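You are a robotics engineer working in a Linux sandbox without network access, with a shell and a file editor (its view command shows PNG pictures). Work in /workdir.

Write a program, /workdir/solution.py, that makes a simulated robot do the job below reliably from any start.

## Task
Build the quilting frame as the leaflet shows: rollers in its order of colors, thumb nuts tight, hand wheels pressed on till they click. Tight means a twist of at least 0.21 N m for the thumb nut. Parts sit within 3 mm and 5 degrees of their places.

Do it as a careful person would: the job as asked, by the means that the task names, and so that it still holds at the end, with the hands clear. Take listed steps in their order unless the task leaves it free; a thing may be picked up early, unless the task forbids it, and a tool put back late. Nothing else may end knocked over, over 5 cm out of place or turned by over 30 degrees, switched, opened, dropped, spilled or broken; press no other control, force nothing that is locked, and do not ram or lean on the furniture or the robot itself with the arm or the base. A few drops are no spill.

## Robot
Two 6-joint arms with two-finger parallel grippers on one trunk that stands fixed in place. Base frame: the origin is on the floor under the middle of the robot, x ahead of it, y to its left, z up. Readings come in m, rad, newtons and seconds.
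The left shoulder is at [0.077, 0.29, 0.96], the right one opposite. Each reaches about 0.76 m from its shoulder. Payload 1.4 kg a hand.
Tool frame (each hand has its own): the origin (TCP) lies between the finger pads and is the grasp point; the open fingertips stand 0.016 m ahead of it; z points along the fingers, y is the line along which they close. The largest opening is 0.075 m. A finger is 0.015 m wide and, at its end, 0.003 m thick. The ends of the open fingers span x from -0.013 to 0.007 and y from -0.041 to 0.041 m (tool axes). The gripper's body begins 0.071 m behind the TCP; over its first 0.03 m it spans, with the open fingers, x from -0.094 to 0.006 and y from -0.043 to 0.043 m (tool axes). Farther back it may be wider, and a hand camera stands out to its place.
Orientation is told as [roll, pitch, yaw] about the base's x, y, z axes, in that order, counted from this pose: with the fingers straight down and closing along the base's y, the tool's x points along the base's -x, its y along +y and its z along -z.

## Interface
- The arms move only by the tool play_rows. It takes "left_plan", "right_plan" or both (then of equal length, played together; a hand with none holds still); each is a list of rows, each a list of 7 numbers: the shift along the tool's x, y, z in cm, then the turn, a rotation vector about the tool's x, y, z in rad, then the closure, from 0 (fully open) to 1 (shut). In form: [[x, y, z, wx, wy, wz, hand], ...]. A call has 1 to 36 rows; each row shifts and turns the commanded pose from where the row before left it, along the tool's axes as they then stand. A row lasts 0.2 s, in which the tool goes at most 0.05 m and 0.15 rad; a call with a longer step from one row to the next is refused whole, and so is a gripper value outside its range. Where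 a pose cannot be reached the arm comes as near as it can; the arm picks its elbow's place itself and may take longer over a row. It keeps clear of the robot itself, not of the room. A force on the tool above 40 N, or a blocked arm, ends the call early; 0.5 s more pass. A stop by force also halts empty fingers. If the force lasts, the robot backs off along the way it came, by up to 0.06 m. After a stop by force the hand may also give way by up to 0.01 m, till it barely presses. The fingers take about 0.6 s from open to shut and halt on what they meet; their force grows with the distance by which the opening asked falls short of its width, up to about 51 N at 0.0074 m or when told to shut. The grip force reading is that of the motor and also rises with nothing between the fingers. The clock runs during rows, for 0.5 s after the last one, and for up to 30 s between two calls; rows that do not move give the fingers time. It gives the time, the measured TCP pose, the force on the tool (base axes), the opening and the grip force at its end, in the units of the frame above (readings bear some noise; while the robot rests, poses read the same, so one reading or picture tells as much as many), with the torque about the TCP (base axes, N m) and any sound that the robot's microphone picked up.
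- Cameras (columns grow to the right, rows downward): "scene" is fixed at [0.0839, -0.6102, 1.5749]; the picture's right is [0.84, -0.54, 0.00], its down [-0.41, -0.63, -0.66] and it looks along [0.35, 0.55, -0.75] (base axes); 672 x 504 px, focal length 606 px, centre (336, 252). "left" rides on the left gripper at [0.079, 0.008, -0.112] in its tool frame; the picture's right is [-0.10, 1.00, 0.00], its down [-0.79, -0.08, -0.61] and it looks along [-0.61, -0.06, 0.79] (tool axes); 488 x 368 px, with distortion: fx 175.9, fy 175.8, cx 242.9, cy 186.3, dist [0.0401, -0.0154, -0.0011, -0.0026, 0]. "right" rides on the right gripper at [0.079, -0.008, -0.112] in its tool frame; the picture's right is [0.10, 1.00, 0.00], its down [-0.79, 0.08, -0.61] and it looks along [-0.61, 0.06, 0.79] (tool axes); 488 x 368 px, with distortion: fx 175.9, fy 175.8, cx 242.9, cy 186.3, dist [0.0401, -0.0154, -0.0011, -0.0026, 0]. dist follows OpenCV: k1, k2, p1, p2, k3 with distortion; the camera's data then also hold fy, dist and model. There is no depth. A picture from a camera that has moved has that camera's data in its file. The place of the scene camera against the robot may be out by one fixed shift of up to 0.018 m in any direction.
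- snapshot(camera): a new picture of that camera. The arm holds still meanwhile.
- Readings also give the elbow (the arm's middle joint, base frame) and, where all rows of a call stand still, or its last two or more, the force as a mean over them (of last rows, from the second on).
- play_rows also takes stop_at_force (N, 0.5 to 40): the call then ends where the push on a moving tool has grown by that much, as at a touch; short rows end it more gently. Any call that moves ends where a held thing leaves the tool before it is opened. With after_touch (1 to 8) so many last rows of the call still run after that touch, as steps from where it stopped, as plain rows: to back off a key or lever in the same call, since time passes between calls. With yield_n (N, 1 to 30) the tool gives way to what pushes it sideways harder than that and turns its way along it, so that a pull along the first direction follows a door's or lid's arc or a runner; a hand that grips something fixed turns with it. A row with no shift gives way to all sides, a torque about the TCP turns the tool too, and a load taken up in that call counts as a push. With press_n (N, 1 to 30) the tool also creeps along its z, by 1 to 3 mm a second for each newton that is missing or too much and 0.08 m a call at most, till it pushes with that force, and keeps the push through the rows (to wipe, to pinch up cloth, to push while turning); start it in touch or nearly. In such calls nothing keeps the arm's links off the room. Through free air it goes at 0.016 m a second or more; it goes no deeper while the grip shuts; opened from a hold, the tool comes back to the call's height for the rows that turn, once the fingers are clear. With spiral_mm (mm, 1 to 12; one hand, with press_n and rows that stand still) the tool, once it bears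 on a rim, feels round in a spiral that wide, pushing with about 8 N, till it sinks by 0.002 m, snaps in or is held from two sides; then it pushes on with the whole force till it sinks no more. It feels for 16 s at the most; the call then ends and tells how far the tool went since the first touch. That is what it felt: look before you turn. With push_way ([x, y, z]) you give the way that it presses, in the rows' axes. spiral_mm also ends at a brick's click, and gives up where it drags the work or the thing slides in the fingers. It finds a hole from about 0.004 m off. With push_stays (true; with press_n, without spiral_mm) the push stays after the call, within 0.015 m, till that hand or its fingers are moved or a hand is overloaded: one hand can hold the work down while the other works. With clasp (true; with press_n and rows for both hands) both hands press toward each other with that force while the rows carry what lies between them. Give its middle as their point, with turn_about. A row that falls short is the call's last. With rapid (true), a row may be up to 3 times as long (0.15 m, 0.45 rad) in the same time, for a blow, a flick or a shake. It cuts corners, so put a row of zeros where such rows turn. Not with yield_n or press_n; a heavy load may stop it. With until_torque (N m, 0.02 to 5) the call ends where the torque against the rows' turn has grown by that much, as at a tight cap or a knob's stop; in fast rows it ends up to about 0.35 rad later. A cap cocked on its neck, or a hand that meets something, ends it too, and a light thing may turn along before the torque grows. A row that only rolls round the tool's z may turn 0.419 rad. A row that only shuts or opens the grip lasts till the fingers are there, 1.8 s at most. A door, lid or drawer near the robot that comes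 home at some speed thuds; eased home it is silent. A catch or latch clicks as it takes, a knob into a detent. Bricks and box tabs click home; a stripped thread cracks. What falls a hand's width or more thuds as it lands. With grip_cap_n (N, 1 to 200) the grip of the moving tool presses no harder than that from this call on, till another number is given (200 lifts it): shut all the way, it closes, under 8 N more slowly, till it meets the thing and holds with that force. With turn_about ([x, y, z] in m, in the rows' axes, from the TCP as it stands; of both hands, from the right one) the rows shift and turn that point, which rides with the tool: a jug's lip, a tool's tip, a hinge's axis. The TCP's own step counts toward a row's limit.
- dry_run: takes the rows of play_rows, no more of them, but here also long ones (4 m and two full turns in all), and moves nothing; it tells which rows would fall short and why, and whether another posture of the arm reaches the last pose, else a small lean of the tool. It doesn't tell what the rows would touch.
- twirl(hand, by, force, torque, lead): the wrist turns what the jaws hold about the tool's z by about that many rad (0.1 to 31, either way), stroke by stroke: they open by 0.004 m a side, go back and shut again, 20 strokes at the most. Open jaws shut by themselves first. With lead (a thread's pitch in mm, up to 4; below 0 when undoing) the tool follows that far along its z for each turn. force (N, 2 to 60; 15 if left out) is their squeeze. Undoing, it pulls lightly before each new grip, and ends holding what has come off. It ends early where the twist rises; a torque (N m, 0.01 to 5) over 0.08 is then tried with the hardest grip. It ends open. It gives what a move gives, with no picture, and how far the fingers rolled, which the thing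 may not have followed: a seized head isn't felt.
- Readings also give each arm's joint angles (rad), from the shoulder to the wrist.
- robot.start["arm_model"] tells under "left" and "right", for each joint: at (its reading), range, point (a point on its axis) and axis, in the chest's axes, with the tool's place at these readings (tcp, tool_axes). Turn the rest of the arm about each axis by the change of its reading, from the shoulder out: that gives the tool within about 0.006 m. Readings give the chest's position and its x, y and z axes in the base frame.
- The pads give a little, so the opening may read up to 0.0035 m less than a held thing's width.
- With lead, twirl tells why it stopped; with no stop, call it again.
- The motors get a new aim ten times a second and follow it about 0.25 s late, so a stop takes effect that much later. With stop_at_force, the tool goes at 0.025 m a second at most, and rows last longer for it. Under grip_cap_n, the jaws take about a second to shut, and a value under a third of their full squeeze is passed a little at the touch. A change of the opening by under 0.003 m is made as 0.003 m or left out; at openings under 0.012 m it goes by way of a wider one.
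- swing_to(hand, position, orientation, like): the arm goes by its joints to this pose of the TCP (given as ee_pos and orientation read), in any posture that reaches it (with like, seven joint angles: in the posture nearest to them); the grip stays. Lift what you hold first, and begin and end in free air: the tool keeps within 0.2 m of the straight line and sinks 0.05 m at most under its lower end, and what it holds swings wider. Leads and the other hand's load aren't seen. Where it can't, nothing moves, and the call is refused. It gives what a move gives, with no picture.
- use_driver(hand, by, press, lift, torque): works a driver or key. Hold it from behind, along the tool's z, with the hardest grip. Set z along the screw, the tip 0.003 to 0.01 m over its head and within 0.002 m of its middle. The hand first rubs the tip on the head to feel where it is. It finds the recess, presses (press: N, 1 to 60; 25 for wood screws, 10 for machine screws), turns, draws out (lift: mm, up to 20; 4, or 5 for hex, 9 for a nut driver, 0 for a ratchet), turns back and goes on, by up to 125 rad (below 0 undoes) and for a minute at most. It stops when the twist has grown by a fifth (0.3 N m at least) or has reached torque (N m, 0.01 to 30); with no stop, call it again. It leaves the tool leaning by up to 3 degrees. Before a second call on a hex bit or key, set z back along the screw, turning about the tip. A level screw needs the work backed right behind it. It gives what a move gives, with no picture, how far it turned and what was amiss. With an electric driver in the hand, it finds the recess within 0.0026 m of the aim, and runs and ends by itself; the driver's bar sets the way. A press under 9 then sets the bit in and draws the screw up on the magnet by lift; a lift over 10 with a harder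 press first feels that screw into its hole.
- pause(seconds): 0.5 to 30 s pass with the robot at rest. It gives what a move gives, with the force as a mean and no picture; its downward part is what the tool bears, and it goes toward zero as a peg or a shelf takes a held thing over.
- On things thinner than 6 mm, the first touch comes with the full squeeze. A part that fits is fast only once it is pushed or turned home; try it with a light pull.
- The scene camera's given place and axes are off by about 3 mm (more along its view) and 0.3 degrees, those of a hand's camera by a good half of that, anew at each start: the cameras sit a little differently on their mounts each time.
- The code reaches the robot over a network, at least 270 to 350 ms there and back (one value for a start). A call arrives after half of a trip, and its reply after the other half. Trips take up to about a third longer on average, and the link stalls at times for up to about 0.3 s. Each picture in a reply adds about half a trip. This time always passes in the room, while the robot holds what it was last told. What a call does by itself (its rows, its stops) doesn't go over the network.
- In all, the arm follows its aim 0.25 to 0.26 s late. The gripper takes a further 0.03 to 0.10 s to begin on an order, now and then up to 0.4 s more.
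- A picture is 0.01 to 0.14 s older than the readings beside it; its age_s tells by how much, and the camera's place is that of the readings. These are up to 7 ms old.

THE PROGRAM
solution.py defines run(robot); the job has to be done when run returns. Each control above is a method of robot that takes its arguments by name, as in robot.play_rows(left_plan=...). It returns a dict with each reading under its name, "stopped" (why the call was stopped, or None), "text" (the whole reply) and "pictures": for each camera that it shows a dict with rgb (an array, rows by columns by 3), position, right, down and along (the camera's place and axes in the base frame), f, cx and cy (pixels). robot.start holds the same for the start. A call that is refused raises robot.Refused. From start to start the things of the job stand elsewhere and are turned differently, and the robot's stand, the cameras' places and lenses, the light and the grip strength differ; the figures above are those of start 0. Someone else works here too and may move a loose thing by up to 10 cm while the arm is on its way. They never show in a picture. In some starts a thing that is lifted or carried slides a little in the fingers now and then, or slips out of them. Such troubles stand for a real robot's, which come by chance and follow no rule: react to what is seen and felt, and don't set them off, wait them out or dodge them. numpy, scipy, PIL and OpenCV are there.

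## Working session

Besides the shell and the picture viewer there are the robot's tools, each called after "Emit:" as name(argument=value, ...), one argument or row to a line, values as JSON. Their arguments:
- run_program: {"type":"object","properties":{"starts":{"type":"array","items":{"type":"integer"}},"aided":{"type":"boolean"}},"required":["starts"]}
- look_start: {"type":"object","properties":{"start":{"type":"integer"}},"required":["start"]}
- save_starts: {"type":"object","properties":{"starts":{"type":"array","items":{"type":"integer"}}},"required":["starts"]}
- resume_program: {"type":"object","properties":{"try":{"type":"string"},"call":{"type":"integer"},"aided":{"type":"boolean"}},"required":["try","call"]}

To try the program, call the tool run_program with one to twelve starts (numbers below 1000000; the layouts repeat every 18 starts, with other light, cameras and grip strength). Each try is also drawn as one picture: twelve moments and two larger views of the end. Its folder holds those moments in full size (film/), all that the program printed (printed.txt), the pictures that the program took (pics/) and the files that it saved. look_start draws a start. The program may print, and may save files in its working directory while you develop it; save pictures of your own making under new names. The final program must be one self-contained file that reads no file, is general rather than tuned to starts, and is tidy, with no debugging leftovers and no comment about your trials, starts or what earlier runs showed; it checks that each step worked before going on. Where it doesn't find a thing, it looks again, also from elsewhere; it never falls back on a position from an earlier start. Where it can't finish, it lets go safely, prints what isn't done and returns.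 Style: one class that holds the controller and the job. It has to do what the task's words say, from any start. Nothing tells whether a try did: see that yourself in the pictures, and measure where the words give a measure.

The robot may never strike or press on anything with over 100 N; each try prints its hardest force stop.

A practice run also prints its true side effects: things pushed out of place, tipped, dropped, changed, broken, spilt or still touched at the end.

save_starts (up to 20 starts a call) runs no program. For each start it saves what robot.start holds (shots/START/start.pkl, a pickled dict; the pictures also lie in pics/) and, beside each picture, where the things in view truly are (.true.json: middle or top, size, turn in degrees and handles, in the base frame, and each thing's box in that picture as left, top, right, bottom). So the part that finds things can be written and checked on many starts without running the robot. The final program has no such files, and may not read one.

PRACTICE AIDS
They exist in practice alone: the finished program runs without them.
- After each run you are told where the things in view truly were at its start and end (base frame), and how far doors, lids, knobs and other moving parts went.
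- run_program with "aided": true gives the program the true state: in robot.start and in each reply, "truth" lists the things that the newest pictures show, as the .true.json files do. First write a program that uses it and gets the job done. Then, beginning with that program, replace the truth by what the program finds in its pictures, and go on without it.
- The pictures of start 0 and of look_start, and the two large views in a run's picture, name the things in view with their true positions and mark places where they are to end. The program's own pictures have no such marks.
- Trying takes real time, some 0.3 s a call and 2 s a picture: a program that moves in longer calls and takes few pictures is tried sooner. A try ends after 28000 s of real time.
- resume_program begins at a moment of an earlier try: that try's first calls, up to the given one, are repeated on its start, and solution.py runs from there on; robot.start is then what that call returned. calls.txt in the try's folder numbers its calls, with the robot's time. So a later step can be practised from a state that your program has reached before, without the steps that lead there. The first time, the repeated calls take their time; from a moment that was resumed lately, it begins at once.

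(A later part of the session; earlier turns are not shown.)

```bash
cd /workdir && wc -l src/*.py dev/*.py && cat dev/x5.py dev/mk.sh dev/lg.sh
```

```text
   139 src/a_geo.py
   169 src/b_shapes.py
   233 src/c_vision.py
   143 src/d_reach.py
   201 src/e_belief.py
   201 src/f_motion.py
   163 src/g_finding.py
   159 src/h_handling.py
   113 src/i_job.py
   263 src/j_fit.py
    41 dev/ba.py
    13 dev/c1.py
    29 dev/c2.py
    12 dev/c3.py
    30 dev/ctl0.py
    16 dev/e1.py
    31 dev/e2.py
    14 dev/e3.py
    45 dev/e4.py
     9 dev/e5.py
    22 dev/e6.py
    14 dev/e7.py
     8 dev/ed.py
    22 dev/f1.py
    27 dev/f2.py
    14 dev/f3.py
    31 dev/f4.py
    93 dev/harness.py
    49 dev/kin.py
    19 dev/kin0.py
    35 dev/kin_.py
    61 dev/lib.py
    12 dev/load.py
    55 dev/models.py
    15 dev/mont.py
     7 dev/off.py
    11 dev/ov.py
    13 dev/plot.py
    32 dev/s1.py
    22 dev/stiff.py
    13 dev/t1.py
    14 dev/t10.py
     9 dev/t2.py
    11 dev/t3.py
    11 dev/t4.py
    21 dev/t5.py
    26 dev/t6.py
     8 dev/t7.py
    17 dev/t8.py
    19 dev/t9.py
    18 dev/tri.py
   132 dev/vis.py
    22 dev/w1.py
     5 dev/w2.py
    19 dev/x1.py
     7 dev/x2.py
    10 dev/x3.py
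    24 dev/x4.py
    15 dev/x5.py
    21 dev/x6.py
    28 dev/x7.py
    17 dev/x8.py
     5 dev/x9.py
  3058 total
def script(b):
    if not b.things:
        b.survey();b.say('lost',[t.kind for t in b.things if t.lost]);b.stages=make_stages(COLORS);b.checkpoint('survey')
    k=0
    for si,stage in enumerate(b.stages):
        for i,f in enumerate(stage):
            k+=1
            if f.done: continue
            if k>STOP: return
            if i==0 and si==3: b.persist(b.slide_frame,b.home)
            if i==0 and si>0: b.persist(b.arrange,stage)
            b.persist(b.install,f,tries=4);b.checkpoint('k%d'%k)
    for a in b.arms.values(): b.park(a)
    print('all done')
STOP=99
#!/bin/bash
# mk.sh script.py [checkpoint]  -> solution.py (dev build)
cd /workdir; cat src/[a-y]_*.py dev/harness.py $1 > solution.py
if [ -n "$2" ]; then echo "CK='/workdir/$2'" >> solution.py; python3 - <<P
import pickle,numpy
print('call',pickle.load(open('/workdir/$2','rb'))[0])
P
else echo "CK=None" >> solution.py; fi; python3 -m py_compile solution.py
#!/bin/bash
# lg.sh RUN [from] [count]: compact log
sed -E 's/ jump \[[^]]*\].*(held moved)/ \1/; s/ t=[0-9]+ w=[0-9]+//; s/ +/ /g' /workdir/runs/$1/log.txt | grep -v 'jump' | awk -v a=${2:-0} '{n=$1; gsub(/[^0-9]/,"",n); if ($1=="!!") n=$2; if (n=="" || n+0>=a) print}' | cut -c1-${4:-210} | head -${3:-100}
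```

```bash
cd /workdir && cat src/a_geo.py src/b_shapes.py
```

```text
"""Builds the quilting frame: cheeks, rollers, cap rails, washers, thumb nuts and hand wheels.

Every thing is a few convex solids. Their outlines are matched to the edges in each picture, and one
Kalman filter holds the places of all things together with the errors of the arms and cameras.
Grasps and paths are chosen by inverse kinematics against a height map of what stands on the table.
"""
import itertools
from contextlib import contextmanager
from types import SimpleNamespace as Bag

import cv2
import numpy as np
from scipy.spatial import ConvexHull
from scipy.spatial.transform import Rotation

MM = 1e-3
DEG = np.pi / 180
TABLE = 0.74
ARMS = ("left", "right")
X, Y, Z = range(3)


# ---------------------------------------------------------------- poses

def frame(R=np.eye(3), p=(0, 0, 0)):
    T = np.eye(4)
    T[:3, :3], T[:3, 3] = R, p
    return T


def shift(x, y, z):
    return frame(p=(x, y, z))


def turn(axis, angle):
    """The rotation about a coordinate axis, for one angle or an array of them."""
    T = np.tile(np.eye(4), np.shape(angle) + (1, 1))
    i, j = (axis + 1) % 3, (axis + 2) % 3
    T[..., i, i] = T[..., j, j] = np.cos(angle)
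    T[..., j, i] = np.sin(angle)
    T[..., i, j] = -T[..., j, i]
    return T


def inv(T):
    return np.linalg.inv(T)


def apply(T, P):
    """Points carried by one pose, or by each of many."""
    moved = np.asarray(P) @ np.swapaxes(T[..., :3, :3], -1, -2)
    return moved + (T[:3, 3] if T.ndim == 2 else T[..., None, :3, 3])


def norm(v):
    return np.linalg.norm(v, axis=-1)


def unit(v):
    return v / np.maximum(norm(v), 1e-12)[..., None]


def nudge(T, d):
    """The pose shifted by d[:3] and turned about its own origin by the rotation vector d[3:]."""
    return frame(Rotation.from_rotvec(d[3:]).as_matrix() @ T[:3, :3], T[:3, 3] + d[:3])


def gap(A, B):
    """The nudge that takes B to A."""
    return np.r_[A[:3, 3] - B[:3, 3], Rotation.from_matrix(A[:3, :3] @ B[:3, :3].T).as_rotvec()]


def between(A, B, count):
    """Evenly spaced poses after A, the last of them B."""
    d = gap(B, A)
    return np.array([nudge(A, d * (i + 1) / count) for i in range(count)])


def heading(T):
    return np.arctan2(T[1, 0], T[0, 0])


def spread(mm, degrees):
    """Standard deviations of a pose; each argument is one number or three."""
    return np.r_[np.ones(3) * mm * MM, np.ones(3) * degrees * DEG]


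# ---------------------------------------------------------------- arms

DOWN = turn(Y, np.pi)
SHOULDER = {"left": shift(0.06, 0.3, 0), "right": shift(0.06, -0.3, 0)}
UPPER_ARM, FOREARM, WRIST, HAND = 0.264, (0.245, 0, 0.06), 0.074, (-0.044, 0, -0.1663)
JOINT_AXES = (Z, Y, Y, Y, X, Z)
JOINT_LOW = np.array([-2.583, -1.535, -1.14, -3.106, -1.535, -2.059])
JOINT_HIGH = np.array([2.583, 2.059, 1.483, -0.035, 1.535, 2.059])
BACKLASH = np.array([0.1, 0, 0, 0.04, 0.09, 0.07]) * DEG
WRIST_SAG = np.array([0, 0, 0, 0.3, 0.8, 0]) * DEG
FRICTION = np.array([0.001, 0.005, 0.003, 0.01, 0.008, 0.01])
STIFFNESS = np.array([350, 350, 350, 40, 30, 10])
STROKE = 0.075


def links(root, angles):
    """The frames of the six joints and of the tool, for one posture or many."""
    steps = ((0, 0, 0), (0.02, 0, 0), (0, 0, UPPER_ARM), FOREARM, (0, 0, -WRIST), (0, 0, 0))
    frames = [root]
    for i, (axis, step) in enumerate(zip(JOINT_AXES, steps)):
        frames.append(frames[-1] @ shift(*step) @ turn(axis, angles[..., i]))
    return frames[1:] + [frames[-1] @ shift(*HAND) @ DOWN]


def posture(root, T):
    """The joint angles for tool poses; a pose out of reach gives an elbow past its limit."""
    W = inv(root) @ T @ DOWN @ inv(shift(*HAND))
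    swing = np.arctan2(W[..., 1, 3], W[..., 0, 3])
    M = turn(Z, -swing) @ W
    pitch = np.arctan2(M[..., 0, 2], M[..., 2, 2])
    out, up = M[..., 0, 3] + WRIST * np.sin(pitch) - 0.02, M[..., 2, 3] + WRIST * np.cos(pitch)
    d, a, b = np.hypot(out, up), UPPER_ARM, norm(FOREARM)
    shoulder = np.arctan2(out, up) - np.arccos(np.clip((a * a + d * d - b * b) / (2 * a * d), -1, 1))
    elbow = np.arccos(np.clip((d * d - a * a - b * b) / (2 * a * b), -1, 1)) - np.arctan2(FOREARM[0], FOREARM[2])
    lean, roll = np.arcsin(np.clip(-M[..., 1, 2], -1, 1)), np.arctan2(M[..., 1, 0], M[..., 1, 1])
    return np.stack([swing, shoulder, elbow, pitch - shoulder - elbow, lean, roll], -1)


def droop(root, angles):
    """How far the hand's weight bends the wrist joints."""
    frames = links(root, angles)
    mass = (frames[-1] @ (-0.04, 0, -0.11, 1))[..., :3]
    torque = [np.sum(np.cross(mass - F[..., :3, 3], (0, 0, -8.8)) * F[..., :3, k], -1)
              for F, k in zip(frames, JOINT_AXES)]
    return WRIST_SAG * np.stack(torque, -1)


def pointing(position, yaw, tilt):
    """A tool pose with the fingers tipped forward from straight down."""
    return shift(*position) @ turn(Z, yaw) @ turn(Y, -tilt) @ DOWN


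# ---------------------------------------------------------------- shapes

# The tone of each paint against the table's, and how widely it scatters.
PAINTS = {
    "table": ((0, 0, 0), (0.12, 0.03, 0.035)),
    "pine": ((0.01, 0.32, 0.58), (0.13, 0.04, 0.06)),
    "beech": ((-0.1, 0.475, 0.69), (0.17, 0.05, 0.09)),
    "walnut": ((-0.24, 0.44, 0.48), (0.11, 0.06, 0.09)),
    "tape": ((-0.04, 0.33, 1.5), (0.12, 0.06, 0.3)),
    "zinc": ((-0.05, 0.15, 0.25), (0.08, 0.05, 0.07)),
    "black": ((-0.37, 0.11, 0.13), (0.1, 0.05, 0.07)),
    "red": ((-0.27, 1.2, 0.68), (0.12, 0.22, 0.15)),
    "orange": ((-0.28, 1.15, 2.0), (0.16, 0.22, 0.45)),
    "white": ((0.14, 0.15, 0.24), (0.09, 0.03, 0.045)),
    "blue": ((-0.26, -0.53, -0.6), (0.14, 0.14, 0.14)),
    "hole": ((-0.7, 0.55, 0.6), (0.15, 0.15, 0.25)),
    "steel": None, "unknown": None, "robot": None,
}
PAINT = {name: i for i, name in enumerate(PAINTS)}
COLORS = ("orange", "white", "blue")

BOARD_TOP, STUD_TOP = 0.018, 0.105
STUD_X, STUD_Y = 0.093, 0.1
CHEEK_HEIGHT, RAIL_HEIGHT, WASHER_HEIGHT, NUT_HEIGHT, WHEEL_HEIGHT = 0.055, 0.014, 0.002, 0.017, 0.018
NOTCHES, NOTCH_DEPTH = (-0.058, 0, 0.058), 0.0125
JOURNAL, LONG_END, SHORT_END = 0.006, -0.125, 0.1122
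SLOTS, CRADLE_AXIS, RIB_TOP = (-0.052, 0, 0.052), 0.02, 0.015
LEAFLET_WIDTH, LEAFLET_LENGTH, LEAFLET_LEAN = 0.42, 0.304, 30 * DEG


def hull(corners, paint):
    """A convex solid, without outline."""
    corners = np.array(corners, float)
    shell = ConvexHull(corners)
    planes = shell.equations[np.unique(shell.equations.round(5), axis=0, return_index=True)[1]]
    centre = (corners.min(0) + corners.max(0)) / 2
    return Bag(corners=corners, faces=corners[shell.simplices], planes=planes, paint=PAINT[paint], centre=centre,
               radius=norm(corners - centre).max(), lines=np.zeros((0, 7)), lathe=None)


def line(a, b):
    """Samples of a straight edge: place, direction and length of each."""
    length = norm(b - a)
    count = int(np.ceil(length / 0.002))
    t = (np.arange(count)[:, None] + 0.5) / count
    return np.c_[a + t * (b - a), np.tile(np.r_[(b - a) / length, length / count], (count, 1))]


def box(x, y, z, paint, T=np.eye(4)):
    corners = apply(T, list(itertools.product(x, y, z)))
    solid = hull(corners, paint)
    pairs = [(i, i | bit) for i in range(8) for bit in (1, 2, 4) if not i & bit and (z[1] - z[0] > MM or i & 1)]
    solid.lines = np.vstack([line(corners[i], corners[j]) for i, j in pairs])
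    return solid


def lathe(profile, paint, T=np.eye(4), rims=(0, -1)):
    """A round solid about the z axis of T, from its (height, radius) pairs."""
    def ring(z, r, count):
        a = np.arange(count) * 2 * np.pi / count
        place, way = np.c_[r * np.cos(a), r * np.sin(a), z + 0 * a], np.c_[-np.sin(a), np.cos(a), 0 * a]
        return np.c_[apply(T, place), way @ T[:3, :3].T, np.full(count, 2 * np.pi * r / count)]

    solid = hull(np.vstack([ring(z, r * 1.004, 24)[:, :3] for z, r in profile]), paint)
    solid.lines = np.vstack([solid.lines] + [ring(*profile[i], 48) for i in rims])
    solid.lathe = T, np.vstack([line(np.r_[a, 0], np.r_[b, 0]) for a, b in zip(profile, profile[1:])])
    return solid


def rod(low, high, radius, paint, T=np.eye(4)):
    return lathe([(low, radius), (high, radius)], paint, T)


def spot(radius, x, z, paint="hole"):
    """The mouth of a bore, as a painted disc."""
    solid = lathe([(z - 0.1 * MM, radius), (z + 0.03 * MM, radius)], paint, shift(x, 0, 0), rims=(1,))
    solid.lathe = None
    return solid


def both(half, middle=0):
    return middle - half, middle + half


def skin(solids, step):
    """Points all over the surface of the solids, about a step apart."""
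    points = []
    for a, b, c in np.concatenate([solid.faces for solid in solids]):
        n = int(np.ceil(2 * norm(np.array([b - a, c - a, c - b])).max() / step))
        u, v = np.triu_indices(n + 1)
        points.append(a + u[:, None] / n * (b - a) + (n - v[:, None]) / n * (c - a))
    points = np.vstack(points)
    corners = np.vstack([solid.corners for solid in solids if len(solid.corners) < 20] + [np.zeros((0, 3))])
    return np.vstack([corners, points[np.unique(np.rint(points / step), axis=0, return_index=True)[1]]])


def make_shapes():
    """The solids of each kind of thing. Long things lie along x; a roller's origin is on its axis."""
    stud = [(BOARD_TOP, 0.0029), (STUD_TOP - 0.0025, 0.0029), (STUD_TOP - 0.0006, 0.0022), (STUD_TOP + 0.0004, 0.0006)]
    teeth = np.r_[-0.108, np.ravel([both(0.0066, x) for x in NOTCHES]), 0.108].reshape(-1, 2)
    sill = CHEEK_HEIGHT - NOTCH_DEPTH
    axle = turn(Y, 90 * DEG)
    shapes = {
        "base": [box(both(0.1124), both(0.1248), (0.005, BOARD_TOP), "pine"),
                 box((-0.1067, -0.0907), both(0.08), (BOARD_TOP, BOARD_TOP + 0.2 * MM), "tape")]
        + [lathe(stud, "steel", shift(x, y, 0), rims=()) for x in both(STUD_X) for y in both(STUD_Y)],
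        "cheek": [box(both(0.108), both(0.01), (0, sill), "beech")]
        + [box(x, both(0.01), (sill, CHEEK_HEIGHT), "beech") for x in teeth]
        + [spot(0.0038, x, CHEEK_HEIGHT) for x in both(STUD_X)],
        "rail": [box(both(0.108), both(0.01), (0, RAIL_HEIGHT), "walnut")]
        + [spot(0.0038, x, RAIL_HEIGHT) for x in both(STUD_X)],
        "washer": [rod(0, WASHER_HEIGHT, 0.011, "zinc"), spot(0.0035, 0, WASHER_HEIGHT, "unknown")],
        "nut": [rod(0, 0.006, 0.008, "black"), rod(0.006, NUT_HEIGHT, 0.0133, "black"), spot(0.0031, 0, NUT_HEIGHT)],
        "wheel": [lathe([(0, 0.009), (0.0035, 0.0138), (0.007, 0.0155), (0.015, 0.0155), (0.0178, 0.0145)], "red",
                        rims=range(5))],
        "cradle": [box(both(0.115), both(0.075), (0, 0.005), "pine")]
        + [box(both(0.005, x), both(0.075), (0.005, 0.014), "pine") for x in both(0.1)]
        + [box(both(0.005, x), both(0.003, y), (0.014, 0.023), "pine")
           for x in both(0.1) for middle in SLOTS for y in both(0.01, middle)],
        "strip": [box(both(0.105), both(0.022), (0, 0.005), "pine"),
                  box(both(0.1), both(0.0025), (0.005, RIB_TOP), "pine")],
        "leaflet": [box((0, 0.001), both(LEAFLET_WIDTH / 2), (0.003, LEAFLET_LENGTH), "white", turn(Y, LEAFLET_LEAN))],
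    }
    for color in COLORS:
        shapes[color] = [rod(LONG_END, SHORT_END, JOURNAL, "pine", axle), rod(-0.0888, 0.0888, 0.0115, "pine", axle),
                         rod(-0.0797, 0.0797, 0.0125, color, axle)]
    return shapes


def make_finger(side):
    """One finger with its slide, its pad in the plane y = 0."""
    tip = [(x, y, 0.016) for x in (-0.006, 0.007) for y in (0, 0.003)]
    knuckle = [(-0.026, 0, -0.017), (-0.02, 0.004, -0.017), (0.007, 0, -0.017), (0.007, 0.007, -0.017)]
    root = [(-0.042, 0, -0.045), (-0.078, 0, -0.06), (0.008, 0, -0.06), (0.009, 0.026, -0.058), (-0.078, 0.024, -0.06)]
    slide = list(itertools.product((-0.08, 0.005), (-0.02, 0.024), (-0.075, -0.06)))
    return [hull(np.array(part) * (1, side, 1), "robot") for part in (tip + knuckle, knuckle + root, slide)]


def resting(solids, roll):
    """The pose of a thing that lies on the table, rolled by this many degrees."""
    T = turn(X, roll * DEG)
    return shift(0, 0, -min(apply(T, solid.corners)[:, 2].min() for solid in solids)) @ T


ROLLS = {"cheek": (0, 90, 180), "rail": (0, 90), "nut": (0, 90, 180), "wheel": (0, 90, 180)}
SHAPES = make_shapes()
SKINS = {kind: skin(solids, 0.006) for kind, solids in SHAPES.items() if kind != "leaflet"}
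SIZES = {kind: max(norm(solid.corners[:, :2]).max() for solid in solids) for kind, solids in SHAPES.items()}
MARKS = {kind: solids[:1] for kind, solids in SHAPES.items()}
MARKS.update({color: SHAPES[color][2:] for color in COLORS}, base=SHAPES["base"][:2], nut=SHAPES["nut"][1:2],
             leaflet=[box((0.004, 0.03), both(LEAFLET_WIDTH / 2), (0.006, 0.01), "white")])
ROUGH = {kind: spread((4, 4, 4), 2 if size > 0.05 else 10) for kind, size in SIZES.items()}
ROUGH["leaflet"] = spread(22, 1.5)
LIES = {kind: [resting(solids, roll) for roll in ROLLS.get(kind, (0,))] for kind, solids in SHAPES.items()}
LIES.update(base=[np.eye(4)], leaflet=[np.eye(4)])
RESTS = {kind: [shift(0, 0, CRADLE_AXIS)] * (kind in COLORS) + [shift(0, 0, RIB_TOP)] * (kind == "washer") + poses
         for kind, poses in LIES.items()}
FINGERS = {side: make_finger(side) for side in (-1, 1)}
PALM = [box((-0.094, 0.006), both(0.043), (-0.088, -0.071), "robot"),
        rod(-0.2, -0.088, 0.03, "robot", shift(-0.044, 0, 0))]
LENS = [box(both(0.013), both(0.013, 0), (-0.026, 0), "robot", shift(0.079, 0, -0.112) @ turn(Y, -38 * DEG)),
        box((-0.02, 0.085), both(0.008), (-0.13, -0.117), "robot")]
LIMBS = {1: [box(both(0.04), both(0.04), (-0.04, UPPER_ARM + 0.04), "robot")],
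         2: [box((-0.04, 0.06), both(0.045), (-0.04, 0.09), "robot"),
             box((0.03, 0.28), both(0.035), (0.025, 0.095), "robot")],
         3: [box((-0.033, 0.09), both(0.032), (-0.106, -0.04), "robot"),
             box(both(0.033), both(0.035), (-0.04, 0.033), "robot")]}
```

```bash
cd /workdir && cat src/c_vision.py src/d_reach.py
```

```text
# ---------------------------------------------------------------- pictures

def tone(rgb):
    """Log brightness and two log color ratios; differences of it do not depend on exposure or cast."""
    r, g, b = np.moveaxis(np.log(np.asarray(rgb, np.float32) + 6), -1, 0)
    return np.stack([(r + g + b) * 0.133, (r - g) * 1.2, (r + g) / 2 - b], -1)


TONES, SCATTER = np.array([paint or np.full((2, 3), np.nan) for paint in PAINTS.values()], np.float32).swapaxes(0, 1)


def make_view(picture):
    axes = Rotation.from_matrix(np.c_[picture["right"], picture["down"], picture["along"]]).as_matrix()
    rgb = np.asarray(picture["rgb"], np.float32)
    return Bag(T=frame(axes, picture["position"]), rgb=rgb, tone=tone(cv2.GaussianBlur(rgb, (0, 0), 0.7)),
               focal=np.array([picture["f"], picture.get("fy", picture["f"])]), size=np.array(rgb.shape[1::-1]),
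               middle=np.array([picture["cx"], picture["cy"]]) - 0.5, dist=picture.get("dist", np.zeros(5)))


def distort(view, m):
    x, y = m[..., 0], m[..., 1]
    k1, k2, p1, p2, k3 = view.dist
    r = x * x + y * y
    gain = 1 + r * (k1 + r * (k2 + r * k3))
    return np.stack([x * gain + 2 * p1 * x * y + p2 * (r + 2 * x * x),
                     y * gain + 2 * p2 * x * y + p1 * (r + 2 * y * y)], -1)


def project(view, P):
    """The pixels of points; far outside the picture for points that the lens does not take in."""
    Q = apply(inv(view.T), P)
    m = Q[..., :2] / np.maximum(Q[..., 2:], 1e-6)
    outside = norm(m)[..., None] > 1.85
    return np.where(outside, -1e3, distort(view, np.where(outside, 0, m)) * view.focal + view.middle)


def rays(view, pixels):
    seen = (pixels - view.middle) / view.focal
    m = seen
    for _ in range(4):
        m = m + seen - distort(view, m)
    return unit(np.concatenate([m, np.ones_like(m[..., :1])], -1)) @ view.T[:3, :3].T


def in_picture(view, pixels, border=4):
    return np.all((pixels > border) & (pixels < view.size - 1 - border), -1)


def cast(eye, ways, bodies):
    """For each ray the depth, body, paint and normal of the first solid it meets; bodies are (pose, solids)."""
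    depth, normal = np.full(len(ways), 9.0), np.zeros((len(ways), 3))
    body, paint = np.full(len(ways), -1), np.full(len(ways), PAINT["unknown"])
    for i, (T, solids) in enumerate(bodies):
        origin, local = (eye - T[:3, 3]) @ T[:3, :3], ways @ T[:3, :3]
        for solid in solids:
            centre = solid.centre - origin
            along = local @ centre
            near = np.flatnonzero((centre @ centre - along ** 2 < solid.radius ** 2) & (along - solid.radius < depth))
            if not len(near):
                continue
            slope = local[near] @ solid.planes[:, :3].T + 1e-12
            cross = -(solid.planes[:, :3] @ origin + solid.planes[:, 3]) / slope
            entries = np.where(slope < 0, cross, -9)
            face, entry = entries.argmax(1), entries.max(1)
            hit = (entry < np.where(slope > 0, cross, 9).min(1)) & (entry > 0) & (entry < depth[near])
            near = near[hit]
            depth[near], body[near], paint[near] = entry[hit], i, solid.paint
            normal[near] = solid.planes[face[hit], :3] @ T[:3, :3].T
    return depth, body, paint, normal


def outline(solid, eye):
    """Samples of a solid's edges and of its silhouette as seen from the eye."""
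    if solid.lathe is None:
        return solid.lines
    T, profile = solid.lathe
    z, r, _, dz, dr, _, length = np.tile(profile, (2, 1)).T
    e = apply(inv(T), eye)
    cosine = (r - dr / dz * (z - e[2])) / max(np.hypot(e[0], e[1]), 1e-9)
    a = np.arctan2(e[1], e[0]) + np.repeat([1, -1], len(profile)) * np.arccos(np.clip(cosine, -1, 1))
    place = np.c_[r * np.cos(a), r * np.sin(a), z]
    way = unit(np.cross(np.c_[np.cos(a), np.sin(a), -dr / dz], place - e))
    return np.vstack([solid.lines, np.c_[apply(T, place), way @ T[:3, :3].T, length][np.abs(cosine) < 1]])


def sample_outline(view, T, solids, most):
    """A body's outline, thinned out evenly in the picture: point, normal in the picture and weight."""
    lines = np.vstack([outline(solid, apply(inv(T), view.T[:3, 3])) for solid in solids])
    P = apply(T, lines[:, :3])
    pixels = project(view, P)
    way = (project(view, P + 1e-4 * lines[:, 3:6] @ T[:3, :3].T) - pixels) / 1e-4
    length = np.minimum(norm(way) * lines[:, 6], 6) * in_picture(view, pixels)
    pitch = max(2, length.sum() / most)
    keep = np.diff(np.floor(np.r_[0, length.cumsum()] / pitch)) > 0
    return np.c_[lines[:, :3], P, unit(way)[:, ::-1] * (1, -1), np.full(len(P), min(pitch / 3, 1.5))][keep]


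def visible_edges(view, bodies, count, most=500):
    """The edge samples that the picture should show of the first bodies, with the change of tone across each."""
    samples = [sample_outline(view, T, solids, most) for T, solids in bodies[:count]]
    owner = np.repeat(np.arange(count), [len(rows) for rows in samples])
    local, P, across, weight = np.split(np.vstack(samples), [3, 6, 8], axis=1)
    probes = project(view, P) + np.array([-2.2, -0.5, 0.5, 2.2])[:, None, None] * across
    depth, body, paint, normal = (a.reshape(4, len(P), *a.shape[1:])
                                  for a in cast(view.T[:3, 3], rays(view, probes).reshape(-1, 3), bodies))

    def alike(a, b):
        smooth = (np.sum(normal[a] * normal[b], 1) > 0.5) | np.isin(paint[a], (PAINT["steel"], PAINT["unknown"]))
        return (paint[a] == paint[b]) & smooth

    far = norm(P - view.T[:3, 3])
    play = MM + 3 * far / view.focal[0]
    own = ((body[1:3] == owner) & (np.abs(depth[1:3] - far) < play)).any(0) & (depth[1:3].min(0) > far - play)
    change = TONES[paint[2]] - TONES[paint[1]]
    change[:, 0] += 0.22 * (normal[2, :, 2].clip(0) - normal[1, :, 2].clip(0))
    weight = weight[:, 0] * np.where(alike(0, 1) & alike(2, 3), 1, 0.3) * np.where(paint[1] == paint[2], 0.4, 1)
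    edges = Bag(owner=owner, local=local, across=across, change=np.nan_to_num(change), weight=weight)
    return subset(edges, own & ~alike(1, 2) & ~(paint == PAINT["robot"]).any(0))


def subset(edges, keep):
    return Bag(**{key: value[keep] for key, value in vars(edges).items()})


def profiles(image, edges, offsets):
    """The picture along each edge's normal."""
    grid = (edges.pixels[:, None] + offsets[:, None] * edges.across[:, None]).astype(np.float32)
    side = (edges.across[:, None, ::-1] * (0.7, -0.7)).astype(np.float32)
    return sum(cv2.remap(image, grid + k * side, None, cv2.INTER_CUBIC, borderMode=cv2.BORDER_REPLICATE)
               for k in (-1, 1)) / 2


def likeness(view, edges, offsets):
    """From 0 to 1: how well the picture shows each edge's change of tone at these evenly spaced offsets."""
    n = int(round(1 / (offsets[1] - offsets[0])))
    wide = profiles(view.tone, edges, offsets[0] - 1 + np.arange(len(offsets) + 2 * n) / n)
    step = wide[:, 2 * n:] - wide[:, :-2 * n]
    size, expected = norm(step), norm(edges.change)[:, None]
    along = np.einsum("ijk,ik->ij", step, unit(edges.change)).clip(0)
    strength = np.where(expected > 0.08, along ** 3 / (size ** 2 + 1e-9), 0.7 * size)
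    return strength ** 2 / (strength ** 2 + (0.3 * expected).clip(0.07, 0.25) ** 2)


def locate(view, edges, reach):
    """The offset in pixels of the nearest fitting edge from each sample, and how much to trust it."""
    offsets = np.arange(-reach - 0.5, reach + 0.51, 0.25)
    wide = profiles(view.rgb, edges, offsets[0] - 0.75 + np.arange(len(offsets) + 6) / 4)
    slope, like = norm(wide[:, 6:] - wide[:, :-6]), likeness(view, edges, offsets)
    peak = (slope[:, 1:-1] >= slope[:, :-2]) & (slope[:, 1:-1] > slope[:, 2:])
    merit = peak * (like * np.sqrt(slope) * np.exp(-(offsets / reach) ** 2))[:, 1:-1]
    i, j = np.arange(len(slope)), merit.argmax(1) + 1
    a, b, c = slope[i, j - 1], slope[i, j], slope[i, j + 1]
    offset = offsets[j] + 0.25 * np.clip(0.5 * (a - c) / np.minimum(a - 2 * b + c, -1e-6), -1, 1)
    return offset, (merit.max(1) > 0) * like[i, j] * b * b / (b * b + 100)


def place_edges(view, edges, poses):
    """Sets the samples' pixels for these poses of their bodies, and how a twist of its body moves each."""
    P = apply(poses[edges.owner], edges.local[:, None])[:, 0]
    edges.pixels = project(view, P)
    moved = project(view, P + 1e-5 * np.eye(3)[:, None]) - edges.pixels
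    push = np.sum(moved * edges.across, -1).T.clip(-0.2, 0.2) / 1e-5
    edges.lever = np.c_[push, np.cross(P, push)]


def search(view, edges, effect, rng, rounds=7, count=500):
    """The mix of modes, in standard deviations, that best lays the edges on the picture (cross-entropy search)."""
    reach = min(60, np.ceil(3 * np.sqrt(np.mean(np.sum(effect ** 2, 1))) + 2))
    offsets = np.arange(-reach, reach + 0.1, 0.5)
    like = likeness(view, edges, offsets).astype(np.float32)
    like[:, [0, -1]] = 0
    modes = effect.shape[1]
    mean, best, width = np.zeros(modes), np.zeros(modes), np.eye(modes)
    starts = np.arange(len(effect)) * len(offsets)
    for _ in range(rounds):
        blur = max(0.6, 0.6 * np.sqrt(np.average(np.sum((effect @ width) ** 2, 1), weights=edges.weight)))
        soft = cv2.GaussianBlur(like, (2 * int(3 * blur) + 1, 1), blur).ravel()
        tries = np.vstack([best, mean + rng.standard_normal((count, modes)) @ width.T])
        cells = (2 * (tries @ effect.T + reach) + 0.5).clip(0, len(offsets) - 1).astype(int)
        merit = soft[starts + cells] @ edges.weight
        top = tries[np.argsort(0.003 * merit.max() * np.sum(tries ** 2, 1) - merit)[:count // 14]]
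        best, mean = top[0], top.mean(0)
        width = np.linalg.cholesky(1.2 * np.atleast_2d(np.cov(top.T)) + 0.03 * width @ width.T)
    return mean


def plane_pixels(view, T, xs, ys):
    """The pixels of a grid in the xy plane of T."""
    grid = np.stack([*np.meshgrid(xs, ys, indexing="ij"), np.zeros((len(xs), len(ys)))], -1)
    return project(view, apply(T, grid)).astype(np.float32)


def paint_shares(view):
    """For each paint, how much each pixel looks like it; the bluest wide patch before the robot is the table."""
    pixels = plane_pixels(view, shift(0, 0, TABLE), np.arange(0.1, 0.9, 0.008), np.arange(-0.8, 0.8, 0.008))
    columns, rows = pixels[in_picture(view, pixels)].astype(int).T
    tones = view.tone[rows, columns][view.cover[rows, columns] <= TABLE + MM]
    warmth, levels = tones[:, 1] + tones[:, 2], np.arange(-0.45, 0.25, 0.01)
    counts = (np.abs(warmth - levels[:, None]) < 0.03).sum(1)
    if counts.max() < 20:
        return np.zeros((len(PAINTS),) + view.cover.shape, np.uint8)
    level = levels[np.argmax(counts > 0.3 * counts.max())] + 0.03
    relative = view.tone - np.median(tones[np.abs(warmth - level) < 0.06], 0)
    fits = np.nan_to_num([(1 + np.sum(((relative - mean) / sigma) ** 2, -1) / 6) ** -4
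                          for mean, sigma in zip(TONES, SCATTER)])
    fits[[PAINT["zinc"], PAINT["white"]]] = fits[PAINT["zinc"]] + fits[PAINT["white"]]
    return np.uint8(255 * fits / (fits.sum(0) - fits[PAINT["zinc"]] + 0.02))


def plan_view(views, paint, planes, xs, ys):
    """A map of how much the paint shows in all of the planes at once, and how well each cell is seen."""
    total, weights = np.zeros((2, len(xs), len(ys)), np.float32)
    for view in views:
        share, weight = 1, 1 / norm(view.T[:3, 3] - apply(planes[0], (xs.mean(), ys.mean(), 0))) * view.focal[0] / 500
        for T in planes:
            pixels = plane_pixels(view, T, xs, ys)
            cover = cv2.remap(view.cover, pixels, None, cv2.INTER_NEAREST, borderValue=9)
            weight = weight * (cover <= T[2, 3] + MM / 4 + T[2, 0] * xs[:, None] + T[2, 1] * ys)
            share = np.minimum(share, cv2.remap(view.shares[paint], pixels, None, cv2.INTER_LINEAR) / np.float32(255))
        total, weights = total + weight * share, weights + weight
    return (total / (weights + 1e-6)).astype(np.float32), weights


def stencil(corners, cell):
    """A kernel that gives the mean inside the corners' outline less the mean of a band around it."""
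    half = int(np.abs(corners[:, :2]).max() / cell) + 6
    inside = np.zeros((2 * half + 1,) * 2, np.uint8)
    polygon = cv2.convexHull(np.rint((corners[:, 1::-1] / cell + half) * 16).astype(np.int32))
    cv2.fillConvexPoly(inside, polygon, 1, shift=4)
    band = cv2.dilate(inside, cv2.getStructuringElement(cv2.MORPH_ELLIPSE, (9, 9))) - inside
    return (inside / inside.sum() - 0.7 * band / band.sum()).astype(np.float32)


# ---------------------------------------------------------------- grasps and free space

def grasps(width, height, ahead, places=(0,), flips=(0,), tilts=(0, 55)):
    """Tool poses in a thing's frame: the fingers cross its middle plane at the height and reach ahead beyond that."""
    options = list(itertools.product(places, flips, np.arange(tilts[0], tilts[1] + 1, 5) * DEG))
    poses = [pointing((x, 0, height(tilt)), flip, tilt) @ shift(0, 0, ahead - FINGERTIP) for x, flip, tilt in options]
    cost = [0.25 * tilt ** 2 + 4 * abs(x) for x, _, tilt in options]
    return Bag(width=width, poses=np.array(poses), cost=np.array(cost))


def low_grasps(width, floor, ahead, **more):
    """Grasps whose lowest corner stays at the floor height."""
    return grasps(width, lambda tilt: floor + ahead * np.cos(tilt) + 0.007 * abs(np.sin(tilt)), ahead, **more)


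FINGERTIP = 0.016
GRASPS = {
    "cheek": grasps(0.02, lambda tilt: 0.036, 0.012, places=(-0.03, 0, 0.03)),
    "rail": low_grasps(0.02, 0.003, 0.006, places=(-0.04, -0.02, 0, 0.02, 0.04), tilts=(0, 45)),
    "washer": grasps(0.022, lambda tilt: 0.001, 0.005),
    "nut": low_grasps(0.0266, 0.0035, 0.006),
    "wheel": low_grasps(0.0306, 0.003, 0.005, tilts=(-30, 55)),
}
BACKING = grasps(0, lambda tilt: 0, 0, tilts=(-30, 45))
TWINS = {"cheek": turn(Z, np.array([0, np.pi])), "rail": turn(Z, np.array([0, np.pi]))}
for name in ("washer", "nut", "wheel"):
    TWINS[name] = turn(Z, np.arange(0, 360, 10) * DEG)
for name in COLORS:
    GRASPS[name] = grasps(0.025, lambda tilt: 0, 0.006, places=(-0.04, -0.02, 0, 0.02, 0.04), flips=(0, np.pi), tilts=(0, 45))
    TWINS[name] = turn(X, np.arange(-50, 51, 10) * DEG)


def padded(solids, step, margin):
    """Surface points, each with the distance that it likes to keep from other things."""
    points = skin(solids, step)
    return np.c_[points, np.full(len(points), margin)]


FINGER_SKINS = {side: np.vstack([padded(solids[:1], 0.005, 0.005), padded(solids[1:], 0.011, 0.009)])
                for side, solids in FINGERS.items()}
HAND_SKIN = np.vstack([padded(PALM, 0.013, 0.012), padded(LENS, 0.008, 0.01)])
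LIMB_SKINS = {i: padded(solids, 0.035, 0.025) for i, solids in LIMBS.items()}
ELBOW_ROOM = np.array([0.2, 0.2, 0.35, 0.15, 0.2, 0.15])


def clearance(points, bodies, most=0.04):
    """The distance of each point from the table's plane and the nearest body; never overrated."""
    distance = np.minimum(points[:, 2] - TABLE, most)
    low = np.flatnonzero(points[:, 2] < TABLE + 0.15)
    for T, solids in bodies:
        corners = apply(T, np.vstack([solid.corners for solid in solids]))
        first, last = corners.min(0) - most, corners.max(0) + most
        near = low if last[2] < TABLE + 0.15 else np.arange(len(points))
        for k in (Y, X, Z):
            near = near[np.abs(points[near, k] - (first[k] + last[k]) / 2) < (last[k] - first[k]) / 2]
        local = apply(inv(T), points[near])
        for solid in solids:
            close = norm(local - solid.centre) < solid.radius + most
            depth = (local[close] @ solid.planes[:, :3].T + solid.planes[:, 3]).max(1)
            distance[near[close]] = np.minimum(distance[near[close]], depth)
    return distance


def room(root, angles, opening, bodies, load=np.zeros((0, 4)), extra=0):
    """For each posture, the least distance of arm and load from the bodies, as a share of the distance liked."""
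    frames = links(root, angles)
    hand = np.vstack([HAND_SKIN, load] + [s + (0, side * opening / 2, 0, 0) for side, s in FINGER_SKINS.items()])
    parts = [(frames[-1], hand)] + [(frames[i], points) for i, points in LIMB_SKINS.items()]
    points = np.concatenate([apply(T, part[:, :3]) for T, part in parts], 1)
    liked = np.concatenate([part[:, 3] for _, part in parts]) + extra
    return (clearance(points.reshape(-1, 3), bodies).reshape(len(angles), -1) / liked).min(1)


def comfort(angles):
    """How far the postures keep from the joints' limits, as a share of what is liked."""
    return (np.minimum(angles - JOINT_LOW, JOINT_HIGH - angles) / ELBOW_ROOM).min(-1)


def levers(root, angles, point, force, torque=0):
    """The torque that each joint gives for a force at a point and a torque, for one posture or many."""
    return np.stack([np.sum((np.cross(point - F[..., :3, 3], force) + torque) * F[..., :3, k], -1)
                     for F, k in zip(links(root, angles), JOINT_AXES)], -1)


def longest_run(good):
    """The length and first index of the longest run of true values round a circle."""
    lengths = [np.argmin(np.r_[np.roll(good, -i), False]) for i in range(len(good))]
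    return max(lengths), int(np.argmax(lengths))


HOVER, GRASP_GAP, RELEASE_GAP = 0.07, 0.007, 0.005
UP, RIGHT = np.array([0.0, 0, 1]), np.array([0.0, -1, 0])


# ---------------------------------------------------------------- the job

INVENTORY = ({"base": 1}, {"leaflet": 1, "orange": 1, "blue": 1, "cheek": 2, "rail": 2},
             {"cradle": 1, "white": 1, "strip": 1, "wheel": 3, "nut": 4, "washer": 4})
PARTS = ("base", "cheek", *COLORS, "rail", "washer", "nut", "wheel")
HOLDERS = {"washer": ("strip", (0.11, 0.008)), "white": ("cradle", (0.03, 0.07))}
CHEEK_TOP = BOARD_TOP + CHEEK_HEIGHT
RAIL_TOP = CHEEK_TOP + RAIL_HEIGHT
AXLE_HEIGHT = CHEEK_TOP - NOTCH_DEPTH + JOURNAL
STUDS = list(itertools.product((STUD_X, -STUD_X), (STUD_Y, -STUD_Y)))
THREAD, PITCH, TIGHT = 0.006, 0.001, 0.21
BORE = 0.014


def fitting(kind, seat, entry, steps, short=0, way=UP):
    """A part's seat on the base and the poses that lead there.

    The part meets the frame at the distance entry along the way, and is let go short of the seat. Each step is that
    distance, a shift to the left (all in mm) and a roll in degrees that lifts the part's left end.
    """
    def pose(out, aside=0, roll=0):
        return nudge(seat, np.r_[(out * way - aside * RIGHT) * MM, roll * DEG, 0, 0])

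    first = np.atleast_1d(steps[0])
    return Bag(kind=kind, seat=seat, way=way, goal=pose(short), entry=entry * MM, rise=(entry - short + 20) * MM * way,
               approach=[pose(first[0] + out, *first[1:]) for out in (15, 7, 3)],
               steps=[pose(*np.atleast_1d(step)) for step in steps], thing=None, done=False)


def make_stages(colors):
    """The leaflet's steps; those of one stage are done with the frame at one stand.

    A roller dips its left end between the cheeks and slides up to the left one, so that its right end clears too.
    A rail leans outward on its studs to pass the ends of the rollers.
    """
    cheeks = [fitting("cheek", shift(0, y, BOARD_TOP), 87, [92, 89, 86, 83, 79, 70, 50, 30, 12, 4, -1])
              for y in (STUD_Y, -STUD_Y)]
    rollers = [fitting(color, shift(x, 0, AXLE_HEIGHT) @ turn(Z, 90 * DEG), 18,
                       [(26, -3, -3), (22, -3, -3), (18, -3, -3), (14, -3, -3), (14, 3, -3), (10, 3, -2), (5, 1, -1), 1, -1])
               for color, x in zip(colors, NOTCHES)]
    rails = [fitting("rail", shift(0, side * STUD_Y, CHEEK_TOP), 32,
                     [37, 34, 31, 28, 24, *((out, 2.5 * side) for out in (14, 7, 2, -1.5)), -1.5]) for side in (1, -1)]
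    washers = [fitting("washer", shift(x, y, RAIL_TOP), 18, [23, 20, 17, 14, 11, 8], short=8) for x, y in STUDS]
    nuts = [fitting("nut", shift(x, y, RAIL_TOP + WASHER_HEIGHT), 16, [21, 18, 15, 12, 8, 4], short=6) for x, y in STUDS]
    wheels = [fitting("wheel", shift(x, LONG_END + BORE, AXLE_HEIGHT) @ turn(X, 90 * DEG), 14, [18, 15, 13, 10, 7, 3], way=RIGHT)
              for x in NOTCHES[::-1]]
    return cheeks, rollers, rails + washers + nuts, wheels
```

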